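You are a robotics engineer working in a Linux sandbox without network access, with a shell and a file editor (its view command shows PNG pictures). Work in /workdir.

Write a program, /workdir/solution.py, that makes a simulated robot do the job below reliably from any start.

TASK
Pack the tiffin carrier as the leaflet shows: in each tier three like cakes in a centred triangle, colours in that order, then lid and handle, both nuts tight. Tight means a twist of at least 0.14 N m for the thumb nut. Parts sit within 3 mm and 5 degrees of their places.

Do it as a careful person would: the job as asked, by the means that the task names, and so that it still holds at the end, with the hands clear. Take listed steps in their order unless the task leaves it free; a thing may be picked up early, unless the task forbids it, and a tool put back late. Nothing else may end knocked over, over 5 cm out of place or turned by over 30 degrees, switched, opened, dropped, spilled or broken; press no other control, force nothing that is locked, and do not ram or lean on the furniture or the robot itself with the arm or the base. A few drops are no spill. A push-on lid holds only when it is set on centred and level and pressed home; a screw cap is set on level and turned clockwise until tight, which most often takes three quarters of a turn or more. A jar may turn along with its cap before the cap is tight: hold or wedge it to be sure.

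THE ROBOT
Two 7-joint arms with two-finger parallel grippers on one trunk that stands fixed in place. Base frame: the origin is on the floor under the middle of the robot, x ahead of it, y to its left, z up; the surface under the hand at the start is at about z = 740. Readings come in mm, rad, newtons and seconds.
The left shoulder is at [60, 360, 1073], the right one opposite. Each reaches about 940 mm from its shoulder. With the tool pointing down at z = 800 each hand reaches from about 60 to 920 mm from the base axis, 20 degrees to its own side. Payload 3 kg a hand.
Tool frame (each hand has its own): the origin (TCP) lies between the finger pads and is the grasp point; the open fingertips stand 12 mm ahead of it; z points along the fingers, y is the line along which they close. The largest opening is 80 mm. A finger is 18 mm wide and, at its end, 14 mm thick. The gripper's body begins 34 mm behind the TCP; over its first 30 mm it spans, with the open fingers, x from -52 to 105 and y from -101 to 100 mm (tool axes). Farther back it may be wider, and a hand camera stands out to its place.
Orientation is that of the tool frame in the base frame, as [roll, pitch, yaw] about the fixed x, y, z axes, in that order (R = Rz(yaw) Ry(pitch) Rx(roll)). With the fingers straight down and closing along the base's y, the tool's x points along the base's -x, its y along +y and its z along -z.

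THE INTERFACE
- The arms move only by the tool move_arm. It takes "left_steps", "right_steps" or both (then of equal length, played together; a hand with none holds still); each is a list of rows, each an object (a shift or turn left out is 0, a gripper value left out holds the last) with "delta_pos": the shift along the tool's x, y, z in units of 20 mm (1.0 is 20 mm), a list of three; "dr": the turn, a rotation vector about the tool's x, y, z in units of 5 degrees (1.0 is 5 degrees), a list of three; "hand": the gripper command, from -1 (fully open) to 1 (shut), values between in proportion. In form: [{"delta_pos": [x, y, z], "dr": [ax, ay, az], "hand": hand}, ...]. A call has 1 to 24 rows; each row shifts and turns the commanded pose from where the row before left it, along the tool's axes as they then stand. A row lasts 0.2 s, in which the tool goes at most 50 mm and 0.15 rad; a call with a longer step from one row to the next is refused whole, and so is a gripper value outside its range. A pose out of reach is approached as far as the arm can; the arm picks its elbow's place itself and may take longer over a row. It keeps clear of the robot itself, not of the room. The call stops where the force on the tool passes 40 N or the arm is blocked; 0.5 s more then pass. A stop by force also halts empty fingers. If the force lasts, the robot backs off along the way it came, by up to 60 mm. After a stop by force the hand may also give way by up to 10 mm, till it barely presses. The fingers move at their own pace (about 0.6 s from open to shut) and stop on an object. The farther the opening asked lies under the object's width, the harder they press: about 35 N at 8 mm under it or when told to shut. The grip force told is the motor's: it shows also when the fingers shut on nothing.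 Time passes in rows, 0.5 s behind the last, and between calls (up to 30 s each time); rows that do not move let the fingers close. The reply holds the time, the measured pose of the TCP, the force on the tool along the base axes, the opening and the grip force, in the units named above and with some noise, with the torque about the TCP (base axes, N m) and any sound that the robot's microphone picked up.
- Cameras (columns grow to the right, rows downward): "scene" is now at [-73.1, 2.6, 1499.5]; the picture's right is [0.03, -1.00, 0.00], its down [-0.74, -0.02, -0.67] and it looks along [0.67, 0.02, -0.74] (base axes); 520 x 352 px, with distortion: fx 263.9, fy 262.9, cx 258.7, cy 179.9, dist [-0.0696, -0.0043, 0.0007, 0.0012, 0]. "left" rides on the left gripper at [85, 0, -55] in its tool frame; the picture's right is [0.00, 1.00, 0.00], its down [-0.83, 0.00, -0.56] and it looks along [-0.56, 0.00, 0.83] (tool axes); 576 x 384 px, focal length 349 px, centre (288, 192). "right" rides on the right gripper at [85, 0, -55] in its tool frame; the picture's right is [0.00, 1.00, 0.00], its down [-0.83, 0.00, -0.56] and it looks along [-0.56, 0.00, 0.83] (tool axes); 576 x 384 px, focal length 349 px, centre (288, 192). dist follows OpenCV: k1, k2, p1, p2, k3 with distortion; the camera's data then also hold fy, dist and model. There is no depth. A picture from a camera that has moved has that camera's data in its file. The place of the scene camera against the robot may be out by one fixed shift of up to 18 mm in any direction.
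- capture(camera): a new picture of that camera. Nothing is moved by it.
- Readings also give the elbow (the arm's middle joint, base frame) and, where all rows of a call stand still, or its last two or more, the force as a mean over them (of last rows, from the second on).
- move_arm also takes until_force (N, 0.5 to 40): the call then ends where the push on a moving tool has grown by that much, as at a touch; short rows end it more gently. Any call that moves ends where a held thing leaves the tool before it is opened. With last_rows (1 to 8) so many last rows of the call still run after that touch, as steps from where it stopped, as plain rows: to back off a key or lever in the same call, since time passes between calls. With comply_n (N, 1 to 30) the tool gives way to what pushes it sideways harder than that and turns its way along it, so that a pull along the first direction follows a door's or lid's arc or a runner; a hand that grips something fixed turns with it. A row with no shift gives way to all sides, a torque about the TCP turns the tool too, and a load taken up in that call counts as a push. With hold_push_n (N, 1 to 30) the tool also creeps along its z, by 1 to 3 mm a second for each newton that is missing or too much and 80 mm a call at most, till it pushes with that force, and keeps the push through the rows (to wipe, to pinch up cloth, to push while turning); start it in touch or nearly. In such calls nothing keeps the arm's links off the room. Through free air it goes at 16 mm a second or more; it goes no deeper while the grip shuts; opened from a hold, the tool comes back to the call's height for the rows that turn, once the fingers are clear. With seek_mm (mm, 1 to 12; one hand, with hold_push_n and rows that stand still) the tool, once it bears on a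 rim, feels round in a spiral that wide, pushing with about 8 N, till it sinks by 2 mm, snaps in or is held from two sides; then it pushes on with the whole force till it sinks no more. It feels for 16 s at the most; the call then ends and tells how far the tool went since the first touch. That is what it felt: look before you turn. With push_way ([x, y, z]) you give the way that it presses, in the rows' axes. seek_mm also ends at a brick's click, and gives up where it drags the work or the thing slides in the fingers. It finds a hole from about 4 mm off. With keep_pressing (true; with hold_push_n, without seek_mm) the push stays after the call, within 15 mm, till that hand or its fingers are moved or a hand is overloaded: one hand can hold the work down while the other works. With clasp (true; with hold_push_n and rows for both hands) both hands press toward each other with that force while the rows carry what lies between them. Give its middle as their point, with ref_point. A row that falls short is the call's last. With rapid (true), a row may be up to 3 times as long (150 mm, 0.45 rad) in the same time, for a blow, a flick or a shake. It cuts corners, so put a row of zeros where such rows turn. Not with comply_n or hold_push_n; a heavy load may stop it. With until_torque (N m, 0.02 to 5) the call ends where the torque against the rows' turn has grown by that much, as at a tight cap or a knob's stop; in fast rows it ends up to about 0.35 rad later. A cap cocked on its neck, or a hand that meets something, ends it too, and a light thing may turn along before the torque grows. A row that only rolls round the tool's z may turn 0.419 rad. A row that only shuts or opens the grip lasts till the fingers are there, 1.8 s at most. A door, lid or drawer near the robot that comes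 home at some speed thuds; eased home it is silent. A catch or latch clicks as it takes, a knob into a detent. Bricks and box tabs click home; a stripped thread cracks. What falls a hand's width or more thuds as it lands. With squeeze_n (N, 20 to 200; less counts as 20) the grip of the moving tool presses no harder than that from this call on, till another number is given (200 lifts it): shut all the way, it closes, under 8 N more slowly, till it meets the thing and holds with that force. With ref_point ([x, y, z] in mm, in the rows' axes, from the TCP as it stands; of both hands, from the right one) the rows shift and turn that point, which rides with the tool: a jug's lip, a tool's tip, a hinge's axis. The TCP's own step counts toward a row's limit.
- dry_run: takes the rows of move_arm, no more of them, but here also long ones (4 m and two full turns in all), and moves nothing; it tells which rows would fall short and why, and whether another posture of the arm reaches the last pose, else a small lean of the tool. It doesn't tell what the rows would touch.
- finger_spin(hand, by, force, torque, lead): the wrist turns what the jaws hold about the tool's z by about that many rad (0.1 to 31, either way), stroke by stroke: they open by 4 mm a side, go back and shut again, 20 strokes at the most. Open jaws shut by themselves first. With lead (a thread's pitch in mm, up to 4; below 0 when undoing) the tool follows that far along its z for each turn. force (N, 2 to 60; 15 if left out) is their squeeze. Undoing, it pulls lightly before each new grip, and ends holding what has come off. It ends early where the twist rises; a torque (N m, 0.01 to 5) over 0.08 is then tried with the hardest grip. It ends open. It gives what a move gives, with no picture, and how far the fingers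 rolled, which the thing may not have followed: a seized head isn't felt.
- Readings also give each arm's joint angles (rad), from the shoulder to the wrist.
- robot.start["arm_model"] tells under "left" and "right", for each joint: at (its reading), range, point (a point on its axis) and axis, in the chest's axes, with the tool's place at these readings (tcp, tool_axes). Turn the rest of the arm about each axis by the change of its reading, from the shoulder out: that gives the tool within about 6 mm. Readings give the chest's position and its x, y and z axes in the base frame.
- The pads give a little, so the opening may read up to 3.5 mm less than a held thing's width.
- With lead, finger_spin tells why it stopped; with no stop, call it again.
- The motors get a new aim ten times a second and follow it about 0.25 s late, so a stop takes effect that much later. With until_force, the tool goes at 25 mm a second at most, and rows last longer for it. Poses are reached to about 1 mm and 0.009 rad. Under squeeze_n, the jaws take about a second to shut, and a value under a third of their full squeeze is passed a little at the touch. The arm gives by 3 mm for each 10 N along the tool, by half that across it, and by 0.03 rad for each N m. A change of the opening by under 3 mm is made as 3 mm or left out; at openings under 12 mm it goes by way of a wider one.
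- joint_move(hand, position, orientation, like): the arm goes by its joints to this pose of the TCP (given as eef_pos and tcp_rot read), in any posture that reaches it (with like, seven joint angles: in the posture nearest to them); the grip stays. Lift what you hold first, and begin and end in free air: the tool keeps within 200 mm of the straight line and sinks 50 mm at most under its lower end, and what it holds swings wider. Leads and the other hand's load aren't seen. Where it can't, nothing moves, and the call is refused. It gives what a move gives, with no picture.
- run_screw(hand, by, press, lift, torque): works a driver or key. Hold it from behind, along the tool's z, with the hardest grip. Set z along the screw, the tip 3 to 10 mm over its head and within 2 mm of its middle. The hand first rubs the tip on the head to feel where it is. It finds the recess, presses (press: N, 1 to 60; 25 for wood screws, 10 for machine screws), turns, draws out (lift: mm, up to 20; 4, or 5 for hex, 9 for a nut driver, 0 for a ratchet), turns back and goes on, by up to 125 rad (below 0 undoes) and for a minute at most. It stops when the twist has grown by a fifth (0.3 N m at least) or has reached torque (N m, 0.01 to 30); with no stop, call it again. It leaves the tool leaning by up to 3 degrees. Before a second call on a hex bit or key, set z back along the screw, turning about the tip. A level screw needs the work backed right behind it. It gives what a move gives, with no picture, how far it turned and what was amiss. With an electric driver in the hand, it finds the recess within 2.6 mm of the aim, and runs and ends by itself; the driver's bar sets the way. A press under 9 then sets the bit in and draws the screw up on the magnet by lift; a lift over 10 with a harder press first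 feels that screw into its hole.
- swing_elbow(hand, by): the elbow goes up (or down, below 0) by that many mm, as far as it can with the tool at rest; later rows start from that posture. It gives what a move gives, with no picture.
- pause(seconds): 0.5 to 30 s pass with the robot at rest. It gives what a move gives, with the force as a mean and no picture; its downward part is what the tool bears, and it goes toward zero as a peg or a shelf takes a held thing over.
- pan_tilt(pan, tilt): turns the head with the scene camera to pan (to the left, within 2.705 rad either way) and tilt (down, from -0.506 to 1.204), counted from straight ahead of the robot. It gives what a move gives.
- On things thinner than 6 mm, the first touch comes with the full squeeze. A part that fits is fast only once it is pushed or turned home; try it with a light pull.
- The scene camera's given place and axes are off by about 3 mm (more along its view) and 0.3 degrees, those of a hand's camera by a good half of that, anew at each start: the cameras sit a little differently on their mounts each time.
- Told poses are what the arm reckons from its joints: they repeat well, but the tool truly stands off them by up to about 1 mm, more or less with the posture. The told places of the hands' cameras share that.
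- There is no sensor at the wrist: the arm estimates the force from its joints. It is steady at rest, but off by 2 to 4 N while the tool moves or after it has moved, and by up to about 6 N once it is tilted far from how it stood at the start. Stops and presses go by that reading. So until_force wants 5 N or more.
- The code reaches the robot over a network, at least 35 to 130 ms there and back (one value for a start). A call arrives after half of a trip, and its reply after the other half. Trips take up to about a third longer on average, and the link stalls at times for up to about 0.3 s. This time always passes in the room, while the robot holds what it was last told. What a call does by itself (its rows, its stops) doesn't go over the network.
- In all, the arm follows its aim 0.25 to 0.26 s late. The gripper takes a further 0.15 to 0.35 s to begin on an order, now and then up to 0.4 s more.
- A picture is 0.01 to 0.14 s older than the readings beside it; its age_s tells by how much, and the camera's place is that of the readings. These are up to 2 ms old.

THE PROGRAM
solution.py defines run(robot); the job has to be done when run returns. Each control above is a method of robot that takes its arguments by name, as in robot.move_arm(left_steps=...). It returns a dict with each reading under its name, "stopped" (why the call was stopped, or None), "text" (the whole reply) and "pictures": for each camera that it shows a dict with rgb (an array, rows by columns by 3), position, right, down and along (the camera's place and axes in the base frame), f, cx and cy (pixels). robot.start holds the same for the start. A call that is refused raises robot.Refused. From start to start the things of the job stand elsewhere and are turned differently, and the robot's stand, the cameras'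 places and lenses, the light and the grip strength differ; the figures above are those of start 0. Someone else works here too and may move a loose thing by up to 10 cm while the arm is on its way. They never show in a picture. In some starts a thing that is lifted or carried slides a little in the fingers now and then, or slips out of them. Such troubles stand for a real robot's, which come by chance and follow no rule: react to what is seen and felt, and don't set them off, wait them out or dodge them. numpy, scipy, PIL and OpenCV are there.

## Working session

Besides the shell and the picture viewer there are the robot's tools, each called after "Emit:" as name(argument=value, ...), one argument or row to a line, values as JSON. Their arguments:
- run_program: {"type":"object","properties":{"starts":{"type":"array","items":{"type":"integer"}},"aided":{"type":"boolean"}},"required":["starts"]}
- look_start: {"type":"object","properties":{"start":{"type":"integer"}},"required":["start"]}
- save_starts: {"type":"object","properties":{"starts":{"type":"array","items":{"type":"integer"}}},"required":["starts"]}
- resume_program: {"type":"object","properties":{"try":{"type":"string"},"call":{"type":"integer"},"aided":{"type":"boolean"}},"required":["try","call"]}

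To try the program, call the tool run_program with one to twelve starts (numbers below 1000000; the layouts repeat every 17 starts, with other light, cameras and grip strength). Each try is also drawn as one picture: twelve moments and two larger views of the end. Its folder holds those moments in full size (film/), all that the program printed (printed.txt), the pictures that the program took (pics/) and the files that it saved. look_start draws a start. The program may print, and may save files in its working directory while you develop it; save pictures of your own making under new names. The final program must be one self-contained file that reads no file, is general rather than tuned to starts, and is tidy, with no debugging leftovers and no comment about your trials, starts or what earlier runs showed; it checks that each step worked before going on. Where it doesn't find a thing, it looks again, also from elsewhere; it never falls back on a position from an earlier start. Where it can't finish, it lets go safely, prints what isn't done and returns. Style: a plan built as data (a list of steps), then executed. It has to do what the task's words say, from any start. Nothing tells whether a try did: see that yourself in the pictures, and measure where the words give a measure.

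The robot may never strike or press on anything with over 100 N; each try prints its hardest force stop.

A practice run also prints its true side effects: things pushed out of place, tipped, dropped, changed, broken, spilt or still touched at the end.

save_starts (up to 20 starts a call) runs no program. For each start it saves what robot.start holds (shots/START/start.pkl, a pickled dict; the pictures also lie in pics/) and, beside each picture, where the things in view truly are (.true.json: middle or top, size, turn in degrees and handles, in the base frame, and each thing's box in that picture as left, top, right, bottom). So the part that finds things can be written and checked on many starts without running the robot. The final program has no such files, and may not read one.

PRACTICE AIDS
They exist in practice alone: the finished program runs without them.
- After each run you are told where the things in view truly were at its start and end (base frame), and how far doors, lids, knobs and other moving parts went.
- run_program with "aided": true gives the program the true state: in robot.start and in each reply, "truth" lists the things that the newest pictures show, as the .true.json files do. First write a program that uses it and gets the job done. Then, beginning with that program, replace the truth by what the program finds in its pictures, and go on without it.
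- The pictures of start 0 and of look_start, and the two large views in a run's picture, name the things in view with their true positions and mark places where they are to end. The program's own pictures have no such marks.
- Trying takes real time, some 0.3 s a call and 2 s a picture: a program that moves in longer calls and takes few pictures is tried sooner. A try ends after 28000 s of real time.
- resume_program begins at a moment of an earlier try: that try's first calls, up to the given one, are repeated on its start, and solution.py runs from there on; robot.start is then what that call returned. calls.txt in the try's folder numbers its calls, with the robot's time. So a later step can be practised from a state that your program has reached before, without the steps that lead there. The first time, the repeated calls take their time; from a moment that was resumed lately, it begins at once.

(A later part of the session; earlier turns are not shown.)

```bash
cd /workdir && cat dev/p3_fit.py dev/p4_arm.py
```

```text
# ---------------------------------------------------------------- measuring in pictures

TABLE_COLOUR = vec(122, 88, 65)


def colour_balance(picture):
    """Gains that give the brown table, which fills much of the picture, its usual colour."""
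    pixels = cv2.blur(picture['rgb'], (4, 4))[::4, ::4].reshape(-1, 3) + 1.0
    chroma = np.log(pixels[:, ::2] / pixels[:, 1:2])
    brown = (np.abs(chroma - (0.30, -0.30)) < (0.18, 0.25)).all(1)
    if brown.sum() < 300:
        return vec(1, 1, 1)
    brown &= norm(chroma - np.median(chroma[brown], 0)) < 0.15
    return TABLE_COLOUR / np.median(pixels[brown], 0)


class View:
    """A hand camera's picture; `mount` corrects the camera's told place on the hand."""

    def __init__(self, picture, tool, gap, mount, balance):
        self.tool, self.gap = tool, gap
        self.focus, self.centre = picture['f'], vec(picture['cx'], picture['cy']) - 0.5
        told = np.eye(4)
        told[:3] = np.c_[picture['right'], picture['down'], picture['along'], picture['position']]
        self.camera = tool @ nudged(inverse(tool) @ told, mount)
        self.rgb = cv2.GaussianBlur((picture['rgb'] * balance).astype(np.float32), (0, 0), 0.7)
        self.open = self.beside_fingers()

    def beside_fingers(self):
        mask = np.ones(self.rgb.shape[:2], np.uint8)
        for centre, half, _ in finger_shape(self.gap):
            corners = centre + (half + 1.2) * np.array(list(itertools.product((-1, 1), repeat=3)))
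            pixels = self.project(carried(self.tool, corners))
            cv2.fillConvexPoly(mask, cv2.convexHull(pixels.round().astype(np.int32)), 0)
        mask[:3] = mask[-3:] = mask[:, :3] = mask[:, -3:] = 0
        return mask

    @property
    def eye(self):
        return self.camera[:3, 3]

    def steepness(self):
        """A weight for each pixel: high where it looks straight down, zero behind the fingers."""
        rows, columns = np.indices(self.open.shape)
        rays = np.dstack([columns - self.centre[0], rows - self.centre[1], np.full(rows.shape, self.focus)])
        return np.float32(self.open * np.maximum(-unit(rays) @ self.camera[2, :3], 0) ** 6)

    def chroma(self):
        rgb = self.rgb + 4
        return np.dstack([np.log(rgb[..., ::2] / rgb[..., 1:2]), rgb[..., 1]])

    def colour_mask(self, colour):
        return cv2.inRange(self.chroma, *COLOURS[colour]) > 0

    def project(self, points):
        local = (points - self.eye) @ self.camera[:3, :3]
        return local[..., :2] / np.maximum(local[..., 2:], 1.0) * self.focus + self.centre

    def sample(self, image, pixels):
        flat = pixels.reshape(-1, 2).astype(np.float32)
        grid = np.resize(flat, (len(flat) // 512 + 1, 512, 2))
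        values = cv2.remap(image, grid, None, cv2.INTER_LINEAR)
        return values.reshape(-1, *image.shape[2:])[:len(flat)].reshape(*pixels.shape[:-1], *image.shape[2:])

    def shows(self, points, screens=()):
        """Which points lie in the picture, behind neither the fingers nor the screening things."""
        pixels = self.project(points)
        shown = ((pixels > 3) & (pixels < vec(*self.open.shape[::-1]) - 4)).all(1)
        shapes = [(thing.kind.shape, thing.pose, 0.5 + 3 * thing.kind.roughness) for thing in screens]
        for shape, where, shrink in [(finger_shape(self.gap), self.tool, -0.8), *shapes]:
            local = inverse(where)
            shown[shown] = ~hidden_by(shape, carried(local, points[shown]), carried(local, self.eye), shrink)
        return shown

    def edges_of(self, thing, screens=()):
        """The thing's edge points that this view can show, in its own frame, with tangents and tints."""
        edges = thing.kind.edges(carried(inverse(thing.pose), self.eye))
        points, tangents = (np.vstack([edge[k] for edge in edges]) for k in (0, 1))
        tints = np.vstack([np.tile(edge.tint, (len(edge.points), 1)) for edge in edges])
        shown = self.shows(carried(thing.pose, points), screens)
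        return points[shown], tangents[shown], tints[shown]

    def normals(self, points, tangents):
        along = unit(self.project(points + 0.1 * tangents) - self.project(points))
        return np.stack([-along[..., 1], along[..., 0]], -1)

    def contrast(self, pixels, normals, tints, blur=0.0):
        """How much the colour steps across edges at these pixels."""
        image = cv2.GaussianBlur(self.rgb, (0, 0), blur) if blur > 0.75 else self.rgb
        across = max(0.75, 1.5 * blur) * normals
        step = self.sample(image, pixels - across) - self.sample(image, pixels + across)
        return np.where(tints.any(-1), (step * tints).sum(-1), norm(step))

    def find_edges(self, points, tangents, tints, reach, blur=0.0):
        """For each model point the best edge within `reach` pixels: place, normal and trust."""
        pixels, normals = self.project(points), self.normals(points, tangents)
        offsets = np.arange(-reach - 0.5, reach + 0.6, 0.5)
        probes = pixels + offsets[:, None, None] * normals
        aside = normals[:, ::-1] * (1, -1)
        strength = self.contrast(np.array([probes - aside, probes, probes + aside]), normals, tints, blur).mean(0)
        before, middle, after = strength[:-2], strength[1:-1], strength[2:]
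        merit = ((middle >= before) & (middle > after) & (middle > 5)) * np.sqrt(np.abs(middle))
        merit *= np.exp(-0.7 * (offsets[1:-1, None] / reach) ** 2)
        best = merit.argmax(0), np.arange(len(points))
        before, middle, after = before[best], middle[best], after[best]
        offset = offsets[1:-1][best[0]] + 0.25 * (after - before) / np.maximum(2 * middle - before - after, 1e-6)
        trust = (merit[best] > 0) * np.clip(middle / 25, 0, 1)
        return pixels + np.clip(offset, -reach, reach)[:, None] * normals, normals, trust


def span(limit, step):
    count = math.ceil(limit / step)
    return np.arange(-count, count + 1) * step


def edge_scores(thing, twists, views, screens, blur=0.0):
    """How well the thing's edges stand out in the views when it is moved by each of the twists."""
    turns = (Rotation.from_rotvec(twists[:, 3:]).as_matrix() @ thing.pose[:3, :3]).transpose(0, 2, 1)
    scores = np.zeros(len(twists))
    for view in views:
        points, tangents, tints = view.edges_of(thing, {thing, *screens})
        if len(points):
            world = points @ turns + (thing.place + twists[:, :3])[:, None]
            pixels = view.project(world)
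            contrast = view.contrast(pixels, view.normals(world, tangents @ turns), tints, blur)
            scores += (np.clip(contrast, -10, 30) * view.sample(view.open, pixels)).sum(1)
    return scores


def search(thing, views, screens=(), side=0.0, yaw=0.0, pivot=None):
    """Moves a standing thing, within these limits, to where its edges stand out best."""
    step = max(side / 10, 1.5 * min(norm(thing.place - view.eye) / view.focus for view in views))
    ranges = span(side, step), span(side, step), span(math.radians(yaw), step / thing.kind.radius)
    twists = np.array([(x, y, 0, 0, 0, turn) for x, y, turn in itertools.product(*ranges)])
    if pivot is not None:
        twists[:, :3] += Rotation.from_rotvec(twists[:, 3:]).apply(thing.place - pivot) + pivot - thing.place
    thing.pose = nudged(thing.pose, twists[edge_scores(thing, twists, views, screens).argmax()])


def common_shift(things, view, screens, side):
    """The shift over the table, up to `side`, that makes the edges of all these things stand out best."""
    twists = np.array([(x, y, 0, 0, 0, 0) for x, y in itertools.product(span(side, side / 10), repeat=2)])
    return twists[sum(edge_scores(thing, twists, [view], screens) for thing in things).argmax(), :3]


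def search_in_hand(thing, view, play):
    """Moves a held thing to where its edges stand out best, by random trials from coarse to fine.

    `play` is how far it may have slid along the tool's three axes and turned about them.
    """
    chance, axes, lever = np.random.default_rng(0), view.tool[:3, :3], thing.place - place_of(view.tool)
    freedom = np.r_[play[:3], np.radians(play[3:])]
    slides = chance.uniform(-1, 1, (1500, 6)) * freedom
    for blur in (6, 4, 2.5, 1.5):
        turns = slides[:, 3:] @ axes.T
        twists = np.c_[slides[:, :3] @ axes.T + Rotation.from_rotvec(turns).apply(lever) - lever, turns]
        best = np.argsort(-edge_scores(thing, twists, [view], (), blur))[:20]
        slides = np.vstack([slides[best], np.repeat(slides[best], 30, 0) + chance.normal(0, blur / 40, (600, 6)) * freedom])
    thing.pose = nudged(thing.pose, twists[best[0]])


def fit(freedom, views, screens=(), reaches=(4, 3, 2, 1.5, 1.5), view_spread=0.1, mount_spread=1e-3, drifts=()):
    """Fits things' edges to the views by robust least squares.

    `freedom` gives for each thing how far it may be off: sideways, in height, in tilt and in yaw.
    Each view may shift on its own by about view_spread, and all together on the hand by about
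    mount_spread; the twist of that common shift is returned. `drifts` are first guesses of the views' shifts.
    """
    things = list(freedom)
    camera_spread = np.r_[1, 1, 1, np.radians([0.12] * 3)]
    spread = np.concatenate([np.r_[side, side, height, np.radians([tilt, tilt, yaw if thing.kind.period else 1e-3])]
                             for thing, (side, height, tilt, yaw) in freedom.items()]
                            + [camera_spread * view_spread] * len(views) + [camera_spread * mount_spread])
    total, cameras = np.zeros(len(spread)), [view.camera for view in views]
    for view, own, drift in zip(views, total.reshape(-1, 6)[len(things):], drifts):
        view.camera, own[:3] = shifted(view.camera, drift), drift
    for round_number, reach in enumerate(reaches):
        if round_number in (0, 2):
            models = [(t, v, *view.edges_of(thing, {*things, *screens}))
                      for t, thing in enumerate(things) for v, view in enumerate(views)]
        matches = []
        for t, v, points, tangents, tints in models:
            if len(points):
                thing, view = things[t], views[v]
                world = carried(thing.pose, points)
                slack = (thing.kind.roughness + 0.1) * view.focus / np.median(norm(world - view.eye))
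                found = view.find_edges(world, tangents @ thing.pose[:3, :3].T, tints, reach + 2 * slack, slack)
                matches.append((t, v, points, slack, *found))
        for _ in range(3):
            matrix, pull = np.diag(spread ** -2.0), -total / spread ** 2
            hits, counts = np.zeros((2, len(things)))
            for t, v, points, slack, targets, normals, trust in matches:
                view, world = views[v], carried(things[t].pose, points)
                pixels = view.project(world)
                miss = ((targets - pixels) * normals).sum(1)
                slope = np.c_[normals * view.focus, -((pixels - view.centre) * normals).sum(1)]
                slope = slope / ((world - view.eye) @ view.camera[:3, 2])[:, None] @ view.camera[:3, :3].T
                lever = np.cross(world - view.eye, slope)
                rows = np.zeros((len(world), len(spread) // 6, 6))
                rows[:, t] = np.c_[slope, np.cross(world - things[t].place, slope)]
                rows[:, len(things) + v] = -np.c_[slope, lever]
                rows[:, -1] = -np.c_[slope @ view.tool[:3, :3], lever @ view.tool[:3, :3]]
                rows = rows.reshape(len(world), -1)
                weight = trust / (1 + (miss / (0.3 * reach + 2 * slack)) ** 2) ** 2 / (1 + slack ** 2)
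                matrix += rows.T @ (rows * weight[:, None])
                pull += rows.T @ (weight * miss)
                hits[t] += ((np.abs(miss) < 1 + 1.5 * slack) & (trust > 0.3)).sum()
                counts[t] += len(miss)
            step = np.linalg.solve(matrix, pull)
            total += step
            twists = step.reshape(-1, 6)
            for thing, twist, hit, count in zip(things, twists, hits, counts):
                thing.pose, thing.support, thing.seen = nudged(thing.pose, twist), hit / max(count, 1), int(hit)
            for view, twist in zip(views, twists[len(things):]):
                view.camera = nudged(view.camera, twist + (twists[-1].reshape(2, 3) @ view.tool[:3, :3].T).ravel())
    for view, camera in zip(views, cameras):
        view.fitted = view.camera  # DEV
        view.camera = camera
    return total[-6:]


class Chart:
    """Views laid over one another on a level grid, to find things by their colours."""

    CELL = 2.0

    def __init__(self, views, low, high):
        self.views, self.low = views, vec(*low[:2])
        self.size = tuple(int(cells) for cells in (vec(*high[:2]) - self.low) / self.CELL)
        self.layers = {}

    def layer(self, colour, height):
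        """For each cell at that height, the share of the views that show the colour there."""
        if (colour, height) not in self.layers:
            sums = np.zeros((*self.size[::-1], 2), np.float32)
            for view in self.views:
                plane = np.c_[self.CELL * np.eye(3)[:, :2], vec(*self.low, height) - view.eye]
                lens = np.array([[view.focus, 0, view.centre[0]], [0, view.focus, view.centre[1]], [0, 0, 1]])
                image = np.dstack([view.colour_mask(colour) * view.steepness, view.steepness])
                sums += cv2.warpPerspective(image, lens @ view.camera[:3, :3].T @ plane, self.size,
                                            flags=cv2.INTER_LINEAR | cv2.WARP_INVERSE_MAP)
            self.layers[colour, height] = sums[..., 0] / (sums[..., 1] + 1e-4)
        return self.layers[colour, height]

    def likeness(self, kind, yaw, level):
        steps = span(self.CELL * int(kind.radius / self.CELL + 12), self.CELL)
        score = 1.0
        for colour, solid, share in kind.patches:
            grid = np.stack([*np.meshgrid(steps, steps), np.full((len(steps),) * 2, solid.centre[2])], -1)
            kernel = np.float32(distance_to([solid], carried(pose(yaw=-yaw), grid)) <= 0)
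            shown = cv2.filter2D(self.layer(colour, level + solid.centre[2]), -1, kernel / kernel.sum(),
                                 borderType=cv2.BORDER_CONSTANT)
            score = score * (np.minimum(shown / share, 1) if share else 1 - shown)
        return score

    def find(self, kind, level=TABLE):
        """Yields likely things of a kind, the likeliest first."""
        scores = np.array([self.likeness(kind, yaw, level) for yaw in kind.yaws])
        best = scores.max(0)
        while best.max() > 0.35:
            row, column = np.unravel_index(best.argmax(), best.shape)
            thing = Thing(kind, pose((*(self.low + self.CELL * vec(column, row)), level),
                                     kind.yaws[scores[:, row, column].argmax()]))
            thing.likeness = best.max()  # DEV
            yield thing
            cv2.circle(best, (int(column), int(row)), int(1.4 * kind.radius / self.CELL), 0, -1)


# ---------------------------------------------------------------- the arms

CAMERA_PLACE, CAMERA_AXIS = vec(85, 0, -55), unit(vec(-85, 0, 125))
UPPER_ARM, FOREARM, FULL_STRETCH, ELBOW_KINK = 326.6, 392.8, 713.0, math.radians(12)
ELBOW_UP = [0.0, -0.25, 0.0, 2.2, 0.0, 1.2, 0.0]
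LOAD_ALARM, TOUCH = 'held thing left', 'force on the tool'


class Trouble(Exception):
    """Something went otherwise than planned."""


def viewing_pose(target, distance, heading, lean):
    """The tool pose from which the hand's camera looks straight at the target."""
    tool = tool_pose((0, 0, 0), heading, lean)
    return shifted(tool, target - carried(tool, CAMERA_PLACE + distance * CAMERA_AXIS))


class Arm:
    """One arm with its gripper and camera; both arms share the latest readings."""

    def __init__(self, robot, side, readings):
        self.robot, self.side, self.readings = robot, side, readings
        self.sign = 1 if side == 'left' else -1
        self.shoulder = vec(*readings['chest position']) + (60, 360 * self.sign, 0)
        self.mount, self.load, self.hold = np.zeros(6), None, None
        self.balance = colour_balance(readings['pictures'][side])

    def reading(self, name):
        return np.array(self.readings[f'{self.side}_{name}'], float)

    @property
    def pose(self):
        return pose(self.reading('eef_pos'), *np.degrees(self.reading('tcp_rot'))[::-1])

    @property
    def place(self):
        return self.reading('eef_pos')

    @property
    def gap(self):
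        return float(self.reading('finger_gap'))

    @property
    def holding(self):
        """Whether the readings show something between the fingers."""
        return self.gap > 1.2 and self.reading('grip_force') > 0.5

    @property
    def wound_up(self):
        """Whether the upper arm has crept round its own axis, which in the end drives the shoulder to its stop."""
        return abs(self.reading('joint angles')[2]) > 0.7

    def bearing_to(self, place):
        return bearing(place - self.shoulder)

    def wrist_turn(self, tool):
        """How far the wrist is turned from the middle of its range."""
        return wrap(heading_of(tool) - self.bearing_to(place_of(tool)) + 45 * self.sign)

    def wrist(self, tool, forearm=None):
        """The wrist's centre for a forearm that points this way; by default as near the shoulder as it can be."""
        flange, axes = carried(tool, (0, 0, -207)), tool[:3, :3]
        outward = bearing((flange - self.shoulder) @ axes)
        swerve = 0 if forearm is None else np.clip(wrap(bearing(forearm @ axes) - outward, 180), -35, 35)
        return flange - 88 * axes @ toward(outward + swerve)

    def forearms(self, tool):
        """The ways that the forearm may point, as the arm swings its elbow to either side of upright."""
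        wrist = self.wrist(tool)
        stretch, outward = norm(wrist - self.shoulder), unit(wrist - self.shoulder)
        dip = math.acos(min(1.0, (stretch ** 2 + FOREARM ** 2 - UPPER_ARM ** 2) / (2 * stretch * FOREARM))) + ELBOW_KINK
        upward = unit(UP - outward[2] * outward)
        sideways = np.cross(outward, upward)
        return [math.cos(dip) * outward - math.sin(dip) * unit(upward + swing * sideways) for swing in (-0.8, 0, 0.8)]

    def forearm_clearance(self, tool, cloud):
        """The least distance from the points to the forearm, whose joint stands out on the inner side."""
        least, wrist = np.inf, self.wrist(tool)
        tall = cloud[(cloud[:, 2] > max(TABLE + 10, wrist[2] - 110 - tilt_of(tool))) & (cloud[:, 0] < wrist[0] + 200)]
        for along in self.forearms(tool) if len(tall) else ():
            inward = self.sign * unit(np.cross(tool[:3, 2], along))
            local = (tall - self.wrist(tool, along)) @ np.c_[along, inward, np.cross(along, inward)]
            least = min(least, norm(local - np.clip(local, (-FOREARM, 0, 0), (0, 100, 0))).min())
        return least - 59 - 0.08 * tilt_of(tool)

    def ease(self, tool):
        """The margin by which the pose is within reach, in mm or degrees; below zero it is not."""
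        stretch = norm(self.wrist(tool) - self.shoulder)
        return min(FULL_STRETCH - stretch, stretch - 230 - 4 * tilt_of(tool), 152 - abs(self.wrist_turn(tool)))

    def within_reach(self, tool, margin=4.0):
        """The pose, drawn back toward the shoulder if the arm would be stretched there."""
        excess = norm(self.wrist(tool) - self.shoulder) + margin - FULL_STRETCH
        return shifted(tool, -1.2 * max(0, excess) * toward(self.bearing_to(place_of(tool))))

    def path(self, start, end, stride):
        """Poses from start to end in a straight line, the wrist turning the way that its range allows."""
        turn = self.wrist_turn(end) - self.wrist_turn(start)
        turn += self.bearing_to(place_of(end)) - self.bearing_to(place_of(start))
        swing = vec(*(place_of(end) - place_of(start)), 0, 0, math.radians(turn))
        tip = twist_between(np.eye(4), inverse(nudged(start, swing)) @ end)
        angle = math.degrees(norm(swing[3:]) + norm(tip[3:]))
        count = math.ceil(max(norm(swing[:3]) / stride, angle / min(7.5, 1.0 + stride / 4), 1e-3))
        return [nudged(start, share * swing) @ nudged(np.eye(4), share * tip) for share in np.arange(1, count + 1) / count]

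    def rows(self, target, stride):
        """The rows that lead to the target, and a row of rest."""
        poses = [self.pose, *self.path(self.pose, target, stride)]
        steps = [twist_between(np.eye(4), inverse(here) @ there) for here, there in zip(poses, poses[1:])]
        return [{'delta_pos': (s[:3] / 20).tolist(), 'dr': (np.degrees(s[3:]) / 5).tolist()} for s in steps] + [{}]

    def call(self, control, **arguments):
        try:
            reply = getattr(self.robot, control)(**arguments)
        except self.robot.Refused as refusal:
            raise Trouble(f'{control} was refused: {refusal}') from refusal
        self.readings.update(reply)
        if self.load:
            self.load.pose = self.pose @ self.hold
        return reply

    def play(self, rows, **options):
        """Plays the rows; returns why they were cut short, or None."""
        size = math.ceil(len(rows) / math.ceil(len(rows) / 24))
        for first in range(0, len(rows), size):
            reply = self.call('move_arm', **{f'{self.side}_steps': rows[first:first + size]}, **options)
            reason = reply['stopped'] or next((key for key in reply if 'out of reach' in key or 'leant on' in key), None)
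            if reason:
                return reason
        return None

    def follow(self, target, stride, **options):
        """Goes straight toward the target; returns the touch that ended the move, or None."""
        for _ in range(4):
            reason = self.play(self.rows(target, stride), **options)
            false_alarm = reason and LOAD_ALARM in reason and (self.holding or not self.load or self.load.kind in CAKES)
            if not false_alarm:
                break
        if reason and not ('until_force' in options and TOUCH in reason):
            raise Trouble(f'the {self.side} arm stopped short: {reason}')
        return reason

    def move(self, target, stride=40.0):
        self.follow(target, stride)
        if norm(self.place - place_of(target)) > 6:
            raise Trouble(f'the {self.side} arm did not arrive')

    def settle(self, target, within=0.5):
        """Trims the pose until it is as near the target as the motors' steps allow."""
        for _ in range(5):
            error = twist_between(self.pose, target)
            if norm(error[:2]) < within and abs(error[2]) < 1 and math.degrees(norm(error[3:])) < 0.75 * within:
                return
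            self.move(target, stride=8)

    def press(self, target, force, stride=3.0):
        """Goes slowly toward the target; returns whether a touch ended the move."""
        return self.follow(target, stride, until_force=force) is not None

    def unwind(self):
        self.call('joint_move', hand=self.side, position=self.place.tolist(), orientation=self.reading('tcp_rot').tolist(), like=ELBOW_UP)

    def set_gap(self, gap):
        reason = self.play([{'hand': float(np.clip(1 - gap / 40, -1, 1))}, {}])
        if reason and LOAD_ALARM not in reason:
            raise Trouble(f'the {self.side} fingers stopped: {reason}')
        if reason:
            self.await_fingers(gap)

    def await_fingers(self, gap):
        """Waits until the fingers rest, at that opening or on something."""
        for _ in range(10):
            before = self.gap
            self.call('pause', seconds=0.6)
            if abs(self.gap - before) < 0.4 and -1.5 < self.gap - gap < (np.inf if self.holding else 1.5):
                return

    def pinch(self, gap):
        """Closes on something soft until it is held lightly and steadily, a little tighter at each try.

        The jaws press hard if they meet a thing well short of the opening asked. So they come up
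        to it with their shortest stroke, of 3 mm, which they make when asked for little over 2.
        """
        for opening in np.arange(gap, gap - 4, -0.8):
            self.set_gap(opening + 9)
            self.set_gap(opening + 2.7)
            self.play([{'hand': 1 - (self.gap - 2.2) / 40}, {}])
            felt = []
            for _ in range(3):
                self.call('pause', seconds=0.6)
                felt.append((self.gap, self.reading('grip_force')))
            gaps, forces = np.transpose(felt)
            if np.ptp(gaps) < 0.4 and 0.6 < forces.mean() < 4:
                return

    def take_up(self, thing):
        """Notes how the thing now sits in the hand."""
        self.load, self.hold = thing, inverse(self.pose) @ thing.pose

    def look(self):
        picture = self.robot.capture(camera=self.side)['pictures'][self.side]
        return View(picture, self.pose, self.gap, self.mount, self.balance)
```

```bash
cd /workdir && cat dev/p5_room.py dev/p8_plan.py dev/rec.py dev/full.py dev/build.sh
```

```text
# ---------------------------------------------------------------- knowing the room

# How far a thing may be off in a fit: sideways, in height, in tilt and in yaw.
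STANDING, CAKE_FREE = (5, 0.5, 0.1, 5), (5, 2, 0.1, 1)
SURVEY = {'left': (450, 170), 'right': (-360, -80)}


def refine(thing, views, screens):
    """Fits a thing that is known to within a few mm; returns whether the views bear it out."""
    views = [view for view in views if view.shows(thing.skin[::20]).mean() > 0.3]
    views = sorted(views, key=lambda view: norm(view.eye - thing.place))[:3]
    if not views:
        return False
    search(thing, views[:1], screens, side=6)
    turned_any_way = thing.kind.period and len(thing.kind.yaws) == 1
    trials = [Thing(thing.kind, thing.pose @ pose(yaw=turn)) for turn in ((0, 60, 120) if turned_any_way else (0,))]
    for trial in trials:
        if thing.kind.period:
            search(trial, views, screens, yaw=32 if turned_any_way else 4)
            search(trial, views[:1], screens, side=2, yaw=4)
        fit({trial: STANDING}, views, screens, view_spread=1.0 if len(views) > 1 else 0.1)
    best = max(trials, key=lambda trial: trial.support)
    thing.pose, thing.support, thing.seen = best.pose, best.support, best.seen
    return thing.confirmed


def sighting(thing, view, screens, side=5.0):
    """A copy of the thing, fitted to one view."""
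    found = Thing(thing.kind, thing.pose)
    search(found, [view], screens, side=side, yaw=2 * bool(thing.kind.period))
    fit({found: STANDING}, [view], screens)
    return found


class Room:
    """The things on the table as last seen, and the moves and looks that keep clear of them."""

    def __init__(self, robot):
        readings = dict(robot.start)
        self.arms = [Arm(robot, side, readings) for side in ('left', 'right')]
        self.things, self.packed, self.table_top = [], [], None

    def one(self, kind):
        for thing in self.things:
            if thing.kind is kind:
                return thing
        raise Trouble(f'the {kind.name} has not been found')

    def loose(self, kind):
        return [thing for thing in self.things if thing.kind is kind and thing not in self.packed]

    def packed_of(self, kind):
        return [thing for thing in self.packed if thing.kind is kind]

    def others(self, *ignored):
        return [thing for thing in self.things if thing not in ignored]

    def cloud(self, *ignored):
        return np.vstack([thing.skin for thing in self.others(*ignored)] + [np.empty((0, 3))])

    def inside_table(self, place):
        """How far the place lies from the table's edge."""
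        return cv2.pointPolygonTest(self.table_top, (float(place[0]), float(place[1])), True)

    def off_tray(self, place):
        """How far the place lies outside the tray's edge."""
        trays = [thing for thing in self.things if thing.kind is TRAY]
        column = [box(*((-half, half) for half in TRAY.shape[0].half[:2]), (-1000, 1000))]
        return min((distance_to(column, carried(inverse(tray.pose), place)) for tray in trays), default=np.inf)

    def on_tray_edge(self, thing):
        """Whether a cake may stand askew, partly on the tray and partly on the table."""
        return thing.kind in CAKES and -4 < self.off_tray(thing.place) < 22 and thing.place[2] < TABLE + 12

    def ground(self, thing):
        """Sets the height of a cake or a loose part to that of what it stands on."""
        if thing in self.packed and thing.kind not in CAKES:
            return
        level = TABLE + TRAY_TOP * np.clip((22 - self.off_tray(thing.place)) / 26, 0, 1) * (thing.kind in (*CAKES, NUT))
        for tier in self.packed:
            if tier.kind in TIERS and thing.kind in CAKES and level_distance(tier.place, thing.place) < 60:
                level = tier.place[2] + TIER_FLOOR
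        thing.pose[2, 3] = level

    @staticmethod
    def clearance(arm, tool, gap, cloud, enough=25.0):
        """The least distance from the hand and forearm to the points, counted up to `enough`."""
        near = carried(inverse(tool), cloud)
        (x, y, z), beyond = np.abs(near.T) - enough, near[:, 2] - enough
        by_fingers = (x < 11) & (y < gap / 2 + 27) & (beyond < 12)
        by_body = (x < 110) & (y < 110) & (beyond < -34)
        near = near[(by_fingers | by_body) & (z < 260)]
        least = distance_to(hand_shape(gap), near).min(initial=enough) if len(near) else enough
        return min(least, arm.forearm_clearance(tool, cloud))

    def travel(self, arm, target):
        """Up, across and down to the target, no higher than it takes to clear everything."""
        cloud = self.cloud(arm.load)

        def free(tool):
            if arm.load:
                near = carried(inverse(tool @ arm.hold), cloud)
                near = near[norm(near) < arm.load.kind.radius + 60]
                if distance_to(arm.load.kind.shape, near).min(initial=np.inf) < 12:
                    return False
            return self.clearance(arm, tool, arm.gap, cloud) > 15

        lowest = min(arm.place[2], target[2, 3])
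        if level_distance(arm.place, place_of(target)) > 40:
            hanging = arm.place[2] - arm.load.skin[:, 2].min() if arm.load else 12
            lowest = max(lowest, TABLE + TIER_RIM + 10 + hanging)
        for height in np.arange(lowest, max(lowest, 1080) + 1, 15):
            start, end = (arm.within_reach(raised(tool, max(0, height - tool[2, 3]))) for tool in (arm.pose, target))
            if all(free(tool) for tool in [end, start, *arm.path(start, end, 25)]):
                break
        corners = [start, end, target]
        way = arm.path(start, end, 25)
        if min(arm.ease(tool) for tool in way) < min(3, arm.ease(start), arm.ease(end)):
            corners[1:1] = [arm.within_reach(tool, 25) for tool in way[len(way) // 4::len(way) // 4 + 1]]
        for corner in corners:
            if norm(twist_between(arm.pose, corner) * (1, 1, 1, 100, 100, 100)) > 2.5:
                arm.move(corner, stride=25 if arm.load else 40)

    def park(self, arm):
        rest = tool_pose((450, 520 * arm.sign, 1110))
        if norm(arm.place - place_of(rest)) > 20:
            self.travel(arm, rest)
        if arm.wound_up:
            arm.unwind()

    def make_way_for(self, arm):
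        self.park(next(other for other in self.arms if other is not arm))

    def nearest_arm(self, place):
        return min(self.arms, key=lambda arm: norm(place - arm.shoulder))

    def look_at(self, arm, target, distance, aside=0.0, lean=-10.0):
        """A view of the target from about that distance and direction, counted from the arm's own side."""
        if arm.wound_up:
            self.park(arm)
        cloud = self.cloud(arm.load)
        changes = itertools.product((0, 40, 80, 140), span(90, 15), span(40, 8))
        for farther, turn, tip in sorted(changes, key=lambda c: 0.4 * c[0] + 0.5 * abs(c[1]) + abs(c[2])):
            tool = viewing_pose(target, distance + farther, arm.bearing_to(target) + aside + turn, lean + tip)
            if abs(lean + tip) < 36 and arm.ease(tool) > 18 and tool[2, 3] > TABLE + 70:
                if self.clearance(arm, tool, 80, cloud) > 20:
                    self.make_way_for(arm)
                    self.travel(arm, tool)
                    if arm.gap < 70 and not arm.load:
                        arm.set_gap(80)
                    return arm.look()
        raise Trouble(f'the {arm.side} hand has no place to look from')

    def recognise(self, kind, chart, known, level=TABLE):
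        """Yields the things of a kind that the chart shows apart from the known ones."""
        def plausible(thing):
            behind = any(thing.place[0] > other.place[0] + 60 for other in known if other.kind is LEAFLET)
            taken = any(other.distance(thing.place + 8 * UP) < 4 for other in known if other.kind is not TRAY)
            return not behind and not taken and self.inside_table(thing.place) > -20

        if not kind.edges:
            yield from chart.find(kind)
            return
        for thing in itertools.islice(filter(plausible, chart.find(kind, level)), STOCK.get(kind, 1) + 3):
            if level == TABLE:
                self.ground(thing)
            height = thing.place[2]
            if refine(thing, chart.views, known):
                thing.pose[2, 3] = height
                yield thing

    def survey(self, shift=(0, 0, 0)):
        """Looks over the whole table and notes all the things that are not packed yet."""
        views = []
        for arm in self.arms:
            self.make_way_for(arm)
            arm.set_gap(80)
            outer, inner = SURVEY[arm.side]
            for x, y, lean in ((470, outer, -18), (700, outer, -8), (680, inner, -8), (470, inner, -18)):
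                self.travel(arm, tool_pose(vec(x, y, 1105) + shift, 0, lean))
                views.append(arm.look())
        self.read_survey(views)

    def read_survey(self, views):
        chart = Chart(views, (260, -800), (1200, 840))
        bare = cv2.erode(np.uint8(chart.layer('table', TABLE) > 0.5), np.ones((5, 5)))
        contour = max(cv2.findContours(bare, cv2.RETR_EXTERNAL, cv2.CHAIN_APPROX_SIMPLE)[0], key=cv2.contourArea)
        self.table_top = np.float32(chart.low + chart.CELL * cv2.convexHull(contour))
        self.things = list(self.packed)
        for kind, count in STOCK.items():
            found = self.recognise(kind, chart, self.things)
            if kind in FALLEN:
                found = itertools.chain(found, self.recognise(FALLEN[kind], chart, self.things))
            for thing in itertools.islice(found, count - len(self.packed_of(kind))):
                self.things.append(thing)

    def missing(self):
        found = Counter(thing.kind.name for thing in self.things)
        return [kind.name for kind, count in STOCK.items() if found[kind.name] < count]

    def locate(self, arm, thing):
        """Finds a loose thing anew, near where it was last seen; returns the view that shows it."""
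        close = 190 + 1.2 * thing.kind.radius
        level = thing.place[2] if thing in self.packed else TABLE
        for distance, aside, lean in ((close, 30, -26), (380, 0, -10), (380, -70, -10)):
            view = self.look_at(arm, thing.place + 10 * UP, distance, aside * arm.sign, lean)
            chart = Chart([view], thing.place - 230, thing.place + 230)
            found = list(self.recognise(thing.kind, chart, self.others(thing), level))
            if found:
                where = min(found, key=lambda other: norm(other.place - thing.place)).pose
                reversed_ends = abs(wrap(yaw_of(where) - yaw_of(thing.pose))) > 90
                thing.pose = where @ pose(yaw=thing.kind.period * reversed_ends)
                return view
        raise Trouble(f'the {thing.kind.name} is not where it was')

    def find_moved(self, view, *ignored):
        """Looks for the loose things that this view should show plainly and does not; returns them."""
        moved = [thing for thing in self.others(*self.packed, *ignored) if thing.kind.edges
                 and view.shows(thing.skin[::10], self.others(thing)).mean() > 0.85
                 and not sighting(thing, view, self.others(thing), side=7).confirmed]
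        for thing in moved:
            LOG('moved?', self.arms[0], thing)  # DEV
            self.locate(self.nearest_arm(thing.place), thing)
        return moved


# ---------------------------------------------------------------- the plan

Step = namedtuple('Step', 'name action arguments', defaults=[()])
TRIANGLE = [26 * toward(angle) + TIER_FLOOR * UP for angle in (90, 210, 330)]
TRIES = 8

PLAN = [
    Step('find the parts', Packer.find_parts),
    Step('gauge the hand cameras', Packer.gauge_cameras),
    Step('stand the frame within reach', Packer.ready_frame),
    Step('green tier onto the rods', Packer.fill, (GREEN_TIER, FRAME, [DISH_FLOOR * UP])),
    Step('three red cakes', Packer.fill, (ANG_KU, GREEN_TIER, TRIANGLE)),
    Step('pink tier onto the rods', Packer.fill, (PINK_TIER, FRAME, [(DISH_FLOOR + TIER_PITCH) * UP])),
    Step('three green cakes', Packer.fill, (PANDAN, PINK_TIER, TRIANGLE)),
    Step('cream tier onto the rods', Packer.fill, (CREAM_TIER, FRAME, [(DISH_FLOOR + 2 * TIER_PITCH) * UP])),
    Step('three yellow cakes', Packer.fill, (APAM, CREAM_TIER, TRIANGLE)),
    Step('lid', Packer.fill, (LID, CREAM_TIER, [TIER_PITCH * UP])),
    Step('handle', Packer.fill, (HANDLE, FRAME, [HANDLE_SEAT * UP])),
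    Step('first thumb nut', Packer.fasten, (HOLES[0],)),
    Step('second thumb nut', Packer.fasten, (HOLES[1],)),
]
LAST_STEP = Step('hands clear', Packer.withdraw)


def carry_out(packer, step):
    """Does a step, taking stock afresh after each setback; returns whether it got done."""
    TAG[0] = step.name  # DEV
    for setbacks in range(TRIES):
        try:
            if setbacks:
                packer.recover()
            step.action(packer, *step.arguments)
            return True
        except Trouble as trouble:
            print(f'{step.name}: {trouble}')
            note('TROUBLE', packer.arms[0].readings['time'], trouble)  # DEV
    return False


def run(robot):
    packer = Packer(robot)
    ROOM.append(packer)  # DEV
    undone = list(itertools.dropwhile(functools.partial(carry_out, packer), PLAN))
    if not carry_out(packer, LAST_STEP):
        undone.append(LAST_STEP)
    print('Not done: ' + ', '.join(step.name for step in undone) if undone else 'The carrier is packed.')


# ---- dev recording
import pickle
np.set_printoptions(suppress=True, precision=2, linewidth=170)
SHOTS = []
TAG = ['']
ROOM = []
def _look(self):
    r = self.robot.capture(camera=self.side)
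    r['state'] = {k: v for k, v in self.readings.items() if k.startswith(('left_', 'right_', 'time'))}
    r['mount'], r['balance'] = self.mount.copy(), self.balance
    r['things'] = [(t.kind.name, t.pose.copy(), t in ROOM[0].packed, t is self.load) for t in ROOM[0].things] if ROOM else []
    SHOTS.append((TAG[0], self.side, r))
    return View(r['pictures'][self.side], self.pose, self.gap, self.mount, self.balance)
Arm.look = _look
def save(): pickle.dump(SHOTS, open('shots.pkl', 'wb'))
def say(arm, tag=''):
    p = arm.pose
    print(arm.side[0], tag, place_of(p), 'h %.2f tilt %.2f' % (heading_of(p), tilt_of(p)), 'F', arm.reading('contact_force'), 'M', arm.reading('moment'), 'gap', arm.gap, 'grip', arm.reading('grip_force'), 't', arm.readings['time'], str(arm.readings['stopped'] or '')[:150])
def truth(robot, name=''):
    return [t for t in robot.capture(camera='scene')['truth'] if name in t['name']]
def show_truth(robot, name=''):
    for t in truth(robot, name): print('   ', {k: v for k, v in t.items() if k not in ('box', 'size')})
NOTES = []
def note(*a): NOTES.append(' '.join(map(str, a)))
def _fmt(x, arm):
    if isinstance(x, Thing):
        h = inverse(arm.pose) @ x.pose
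        return '%s %s yaw %.1f %s tilt %.1f sup %.2f/%d' % (x.kind.name, x.place, yaw_of(x.pose), 'in hand %s' % place_of(h) if norm(place_of(h)) < 120 else '', tilt_of(x.pose), x.support, x.seen)
    return '%.2f' % x if isinstance(x, float) else str(x)
def LOG(tag, arm, *items):
    note('[%d]' % (len(SHOTS) - 1), '%.0fs' % arm.readings['time'], arm.side[0], tag, 'gap %.1f grip %.1f Fz %.1f' % (arm.gap, arm.reading('grip_force'), arm.reading('contact_force')[2]), '\n        '.join(_fmt(x, arm) for x in items))
CALLS = []
_call = Arm.call
def _logged(self, control, **a):
    r = _call(self, control, **a)
    rows = a.get(self.side + '_steps', [])
    CALLS.append('[%d] %.1f %s %s n%d %s %s -> %s h %.1f t %.1f F %s M %s gap %.1f grip %.1f %s' % (len(SHOTS) - 1, r['time'], self.side[0], control, len(rows), [round(40 - 40 * x['hand'], 1) for x in rows if 'hand' in x] or '', {k: v for k, v in a.items() if 'steps' not in k} or '', self.place, heading_of(self.pose), tilt_of(self.pose), self.reading('contact_force'), self.reading('moment'), self.gap, self.reading('grip_force'), (r['stopped'] or '')[:110] + ''.join(' <%s: %s>' % (k, str(v)[:150]) for k, v in r.items() if not k.startswith(('left_', 'right_', 'time', 'chest', 'head', 'stopped', 'text', 'pictures', 'truth')))))
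    return r
Arm.call = _logged
def save():
    pickle.dump(SHOTS, open('shots.pkl', 'wb')); open('notes.txt', 'w').write('\n'.join(NOTES) + '\n'); open('log.txt', 'w').write('\n'.join(CALLS) + '\n')
_run = run
def run(robot):
    try: _run(robot)
    finally: save()
#!/bin/sh
cd /workdir; cat dev/p[0-9]_*.py dev/rec.py dev/$1 > solution.py; python3 -m py_compile solution.py
```

```bash
cd /workdir && sed -n 1,290p dev/p6_hands.py
```

```text
# ---------------------------------------------------------------- taking and setting down

class Grip(namedtuple('Grip', 'opened shut held released fine rough play')):
    """How a kind of thing is gripped.

    The openings: to come down with, to ask for, the least and most to expect, and to let go with.
    The grasps, as tool poses in the thing's own frame: fine ones to pack it, rough ones only to fetch it.
    The play: how far the thing may slide and turn in the fingers, along and about the tool's axes.
    """

    @property
    def grasps(self):
        return self.fine + self.rough


Stance = namedtuple('Stance', 'cost tool')
Transfer = namedtuple('Transfer', 'cost arm tool gap goal')
Clearing = namedtuple('Clearing', 'cost aim blockers')
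FAR_LEANS = (14, 24, -14, -24, -35, -46)
EASY_REACH, ROD_REACH, OVER_RODS, NUT_GRIP = 740.0, 770.0, ROD_TOP + 18, 15.5
AS_IT_LIES, NEARLY_UPRIGHT = pose(), pose(3.4 * UP, roll=-18) @ inverse(ON_ITS_SIDE)


def from_above(height, leans, heading=0.0):
    return [tool_pose((height + min(2.5, 0.1 * abs(lean))) * UP - 0.1 * lean * toward(heading), heading, lean) for lean in leans]


def by_the_wall(radius, height, angles, leans):
    return [tool_pose(radius * toward(side * angle) + (height + 0.1 * abs(lean)) * UP, side * (angle + 90), lean)
            for angle in angles for side in (-1, 1) for lean in leans]


def cake_grip(height):
    off_centre = [shifted(tool, (x, 0, 0)) for x in (-3, 3) for tool in from_above(height, [0])]
    fine, rough = from_above(height, (0, 7, -7)) + off_centre, from_above(height - 1.5, FAR_LEANS)
    return Grip(52, 35.4, (29, 37), 41, fine, rough, (0, 0, 9, 0, 0, 0))


GRIPS = {
    FRAME: Grip(24, 0, (1.2, 7), 24, by_the_wall(63, 21, (45, 70, 90, 110, 135), [0]),
                by_the_wall(63, 21, (45, 70, 90, 110, 135), (14, -14)), None),
    **dict.fromkeys(TIERS, Grip(26, 0, (1.2, 7), 16, by_the_wall(62.5, 37, [63], [0]),
                                by_the_wall(62.5, 37, (45, 81, 99, 135), (0, 14, -14)), (6, 1, 8, 0, 12, 5))),
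    LID: Grip(56, 0, (29, 38), 52, from_above(28.5, [0]), from_above(28.5, FAR_LEANS), (6, 0.5, 8, 0, 12, 0)),
    HANDLE: Grip(80, 0, (69, 77), 80, from_above(27, (0, 14, -14), 90), from_above(27, FAR_LEANS, 90), (6, 0.5, 14, 0, 15, 0)),
    FALLEN_HANDLE: Grip(80, 0, (69, 77), 80, [tool_pose((0, 27, 17.5), 90, -46), tool_pose((0, 27, 17.5), -90, 24)],
                        [tool_pose((0, 27, 16), heading, lean) for heading in (-90, 90) for lean in (0, 14, -14, -30)], None),
    NUT: Grip(44, 0, (21, 29), 33, from_above(NUT_GRIP, [0]), from_above(NUT_GRIP, FAR_LEANS), (6, 0.5, 6, 0, 12, 0)),
    ANG_KU: cake_grip(19), PANDAN: cake_grip(22), APAM: cake_grip(22),
}


def cheapest(choices):
    return min(choices, key=lambda choice: choice.cost, default=None)


class Hands(Room):
    """Chooses arms and grasps, takes things and stands them on the table."""

    def __init__(self, robot):
        super().__init__(robot)
        self.chance, self.restlessness = np.random.default_rng(1), 0.0
        self.site, self.refusals = Thing(CARRIER, pose()), Counter()

    def whim(self):
        """A small random cost after a setback, so that the same choice is not made over and over."""
        return self.chance.uniform(0, self.restlessness)

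    @staticmethod
    def reachable(arm, kind, where, grasp):
        """Yields the tool poses for a grasp, over the turns that leave a thing at `where` looking the same."""
        headroom = carried(where @ grasp, HAND_CORNERS)[:, 2].min() - TABLE
        awkward = tilt_of(grasp) / 4 + 2 * max(0, 14 - headroom) + 2 * norm(grasp[:2, 3]) * (kind in CAKES)
        height = where[2, 3] - TABLE
        rise = max(60, OVER_RODS - height) if height > TRAY_TOP + 1 else 60
        for turn in range(0, 360, kind.period or 10) if headroom > 4 else ():
            tool = where @ pose(yaw=turn) @ grasp
            ease = min(arm.ease(tool), arm.ease(raised(tool, rise)))
            if ease > 1:
                stretch = max(0, 30 - ease) / 2 + 3 * max(0, 6 - ease)
                yield Stance(awkward + stretch + abs(arm.wrist_turn(tool)) / 30 + max(0, -arm.sign * tool[1, 3]) / 50, tool)

    def approaches(self, thing):
        """All the arms and tool poses that could grip the thing if nothing stood around it."""
        return [(arm, stance.tool) for grasp in GRIPS[thing.kind].grasps for arm in self.arms
                for stance in self.reachable(arm, thing.kind, thing.pose, grasp)]

    def movable(self, *ignored):
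        return [thing for thing in self.others(*self.packed, *ignored) if thing.kind in GRIPS and thing.kind is not FRAME]

    def stance(self, arm, kind, where, grasp, gap, cloud):
        """The best tool pose for a grasp that keeps clear of the points, or None."""
        choices = [Stance(cost + self.whim(), tool) for cost, tool in self.reachable(arm, kind, where, grasp)]
        cloud = np.vstack([cloud, carried(where, kind.skin[kind.skin[:, 2] > TIER_RIM + 10])])
        cloud = cloud[(level_distance(cloud, place_of(where)) < 300) | (cloud[:, 2] > TABLE + 30)]
        clear = []
        for cost, tool in sorted(choices, key=lambda choice: choice.cost):
            if not clear or cost < cheapest(clear).cost:
                room = self.clearance(arm, tool, gap, cloud, enough=12)
                if room > 1.0:
                    clear.append(Stance(cost + 2 * (12 - room), tool))
        return cheapest(clear)

    def picks(self, thing, where, grasps, *gone):
        """Yields the ways to grip a thing that stands at `where`, with the fingers less wide if need be."""
        grip, cloud = GRIPS[thing.kind], self.cloud(thing, *gone)
        for arm, grasp in itertools.product(self.arms, grasps):
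            for penalty, gap in ((0, grip.opened), (30, grip.released)):
                pick = self.stance(arm, thing.kind, where, grasp, gap, cloud)
                if pick:
                    yield Transfer(pick.cost + penalty, arm, pick.tool, gap, None)
                    break

    def transfer(self, thing, where, goals, grasps, avoid=()):
        """The best way from `where` to the first of the goals that the thing can be taken to, or None."""
        picks = sorted(self.picks(thing, where, grasps), key=lambda pick: pick.cost)
        picks = [pick for arm in self.arms for pick in [pick for pick in picks if pick.arm is arm][:8]]
        cloud = np.vstack([self.cloud(thing), *avoid])
        for goal in goals if picks else ():
            ways = []
            for pick in picks:
                grasp = inverse(where) @ pick.tool
                put = self.stance(pick.arm, thing.kind, goal, grasp, GRIPS[thing.kind].released, cloud)
                if put:
                    ways.append(pick._replace(cost=pick.cost + put.cost, goal=put.tool @ inverse(grasp)))
            if ways:
                return cheapest(ways)
        return None

    def free_spots(self, thing, arms):
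        """Yields poses on the bare table within reach of these arms, roomy and near ones first."""
        grid = np.array([(x, y, TABLE) for x in range(360, 860, 20) for y in range(-700, 701, 20)])
        reach = np.max([level_distance(grid, arm.shoulder) for arm in arms], 0)
        taken = cKDTree(np.vstack([self.cloud(thing), self.site.skin])[:, :2])
        inside = np.array([self.inside_table(spot) for spot in grid]) - min(thing.kind.radius, 65)
        strain = np.maximum(0, 220 - level_distance(grid, self.site.place)) + np.maximum(0, reach - EASY_REACH + 40)
        foot, spots = np.unique((thing.kind.skin * (1, 1, 0) / 12).round() * 12, axis=0), []
        for turn in range(0, thing.kind.period or 1, 45):
            yaw = yaw_of(thing.pose) + turn
            covered = grid[:, None] + carried(pose(yaw=yaw), foot)
            room = np.minimum(taken.query(covered[..., :2], distance_upper_bound=70)[0].min(1), inside)
            cost = level_distance(grid, thing.place) + 3 * strain - 6 * np.minimum(room, 70)
            spots += [(cost[k], grid[k], yaw) for k in np.flatnonzero((room > 16) & (reach < EASY_REACH + 60))]
        tried = []
        for _, place, yaw in sorted(spots, key=lambda spot: spot[0]):
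            if all(norm(place - other) > 35 or yaw != turned for other, turned in tried):
                tried.append((place, yaw))
                yield pose(place, yaw)

    def hover(self, way, thing, earlier_view):
        """Measures the thing once more from just above it; returns whether it is still there."""
        arm, screens = way.arm, self.others(thing)
        self.make_way_for(arm)
        self.travel(arm, raised(way.tool, 50))
        arm.set_gap(way.gap)
        view = arm.look()
        found = sighting(thing, view, screens)
        LOG('under', arm, thing, found)  # DEV
        if not found.confirmed:
            return False
        if thing.kind in CAKES and level_distance(found.place, thing.place) < 5:
            fit({found: CAKE_FREE}, [view, earlier_view], screens, view_spread=0.15)
        elif norm(found.place - thing.place) < 3:
            fit({found: STANDING}, [view, earlier_view], screens, view_spread=0.3)
        thing.pose = found.pose
        self.ground(thing)
        return True

    def take(self, thing, plan):
        """Finds the thing and grips it by the way that plan() gives; returns that way, or None if there is none."""
        way = plan()
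        for looked_before in range(5):
            arm, known = way.arm if way else self.nearest_arm(thing.place), thing.place
            view = self.locate(arm, thing)
            if self.find_moved(view, thing) or not looked_before or norm(thing.place - known) > 6:
                way = plan()
            else:
                way = way._replace(tool=shifted(way.tool, thing.place - known))
            if not way:
                return None
            grasp = inverse(thing.pose) @ way.tool
            if way.arm is arm and self.hover(way, thing, view):
                self.close_on(arm, thing, thing.pose @ grasp)
                LOG('taken', arm, thing, way.cost)  # DEV
                return way
        raise Trouble(f'the {thing.kind.name} is not under the hand')

    def close_on(self, arm, thing, tool):
        # The frame's rim is so low that the inner finger has to feel its way down onto the floor of the dish.
        short = 3 if thing.kind is FRAME else 0
        arm.settle(raised(tool, 28), within=1.0)
        if arm.press(raised(tool, short), 8):
            raise Trouble(f'the fingers met something above the {thing.kind.name}')
        arm.settle(raised(tool, short), within=0.8)
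        if short:
            arm.press(raised(tool, -6), 6, stride=1.0)
        (arm.pinch if thing.kind in CAKES else arm.set_gap)(GRIPS[thing.kind].shut)
        arm.take_up(thing)
        if thing.kind in CAKES:
            arm.hold[1, 3] = 0
        self.check_grip(arm)

    @staticmethod
    def has_load(arm):
        """Whether the load is still in the hand; a cake may press so faintly that only a picture tells."""
        least, most = GRIPS[arm.load.kind].held
        if not least < arm.gap < most:
            return False
        return arm.holding or arm.load.kind in CAKES and sighting(arm.load, arm.look(), (), side=3).confirmed

    def check_grip(self, arm):
        if not self.has_load(arm):
            raise Trouble(f'the {arm.load.kind.name} is not in the hand')

    def lift(self, arm):
        arm.move(raised(arm.pose, 25), stride=10)
        self.check_grip(arm)

    def lower(self, arm, goal):
        """Lowers the load until it rests at the goal; cakes are too soft to be set down by touch."""
        tool = goal @ inverse(arm.hold)
        if arm.load.kind in CAKES:
            arm.settle(raised(tool, 6))
            arm.settle(tool)
            return
        if not arm.press(raised(tool, 8), 10, stride=5):
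            arm.settle(raised(tool, 8))
            arm.press(raised(tool, -8), 6, stride=1.5)

    @staticmethod
    def let_go(arm):
        released, arm.load = GRIPS[arm.load.kind].released, None
        arm.set_gap(released)
        arm.move(raised(arm.pose, 45), stride=12)

    def clear_way(self, thing, lanes):
        """If other loose things keep the hands from the thing, sets the fewest of them aside.

        `lanes` holds, for each thing that waits its turn, a measure of how well points keep out of the way to it.
        """
        near = self.movable(thing, *lanes)
        fixed, best = self.cloud(thing, *near), Clearing(np.inf, None, [])
        for arm, tool in self.approaches(thing):
            lane = functools.partial(self.clearance, arm, tool, GRIPS[thing.kind].opened)
            if best.cost and lane(fixed) > 3:
                blockers = [other for other in near if lane(other.skin) < 4]
                cost = sum(other.kind.radius + 100 * self.refusals[other.kind] + 10 * self.whim() for other in blockers)
                best = cheapest([best, Clearing(cost and cost + 5 * max(0, 12 - arm.ease(tool)), lane, blockers)])
        for other in sorted(best.blockers, key=lambda other: other.place[0]):
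            if best.aim(other.skin) < 4:
                self.set_aside(other, {**lanes, thing: best.aim})

    def set_aside(self, thing, lanes, suits=None, attitude=AS_IT_LIES):
        """Stands the thing on a free spot that suits the purpose, where the carrier will not hem it in."""
        def suitable(spot):
            clear = all(lane(carried(spot, thing.kind.skin)) > 12 for lane in lanes.values())
            return clear and (not suits or suits(spot))

        def spots():
            pickers = {pick.arm for pick in self.picks(thing, thing.pose, grasps)}
            for arms in [[arm] for arm in self.arms if arm in pickers] + [self.arms]:
                yield from itertools.islice(filter(suitable, self.free_spots(thing, arms)), 40)

        def plan():
            return self.transfer(thing, thing.pose, (spot @ attitude for spot in spots()), grasps, [self.site.skin])

        self.clear_way(thing, lanes)
        grasps = GRIPS[thing.kind].grasps if attitude is AS_IT_LIES else GRIPS[thing.kind].fine
        way = plan()
        if way:
            self.find_moved(self.look_at(way.arm, place_of(way.goal), 380))
        way = self.take(thing, plan)
        if not way:
            self.refusals[thing.kind] += 1
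            raise Trouble(f'there is no way to fetch the {thing.kind.name}')
        self.lift(way.arm)
        self.stand(way.arm, way.goal)

    def stand_up(self, fallen, kind):
        """Tips a thing that lies on its side so far back that it drops onto its foot when let go."""
        def tippable(where):
            return any(self.picks(fallen, where, GRIPS[fallen.kind].fine))

        if not tippable(fallen.pose):
            self.set_aside(fallen, {}, suits=tippable)
        self.set_aside(fallen, {}, attitude=NEARLY_UPRIGHT)
        standing = Thing(kind, levelled(fallen.pose @ ON_ITS_SIDE))
        self.things = [*self.others(fallen), standing]
```

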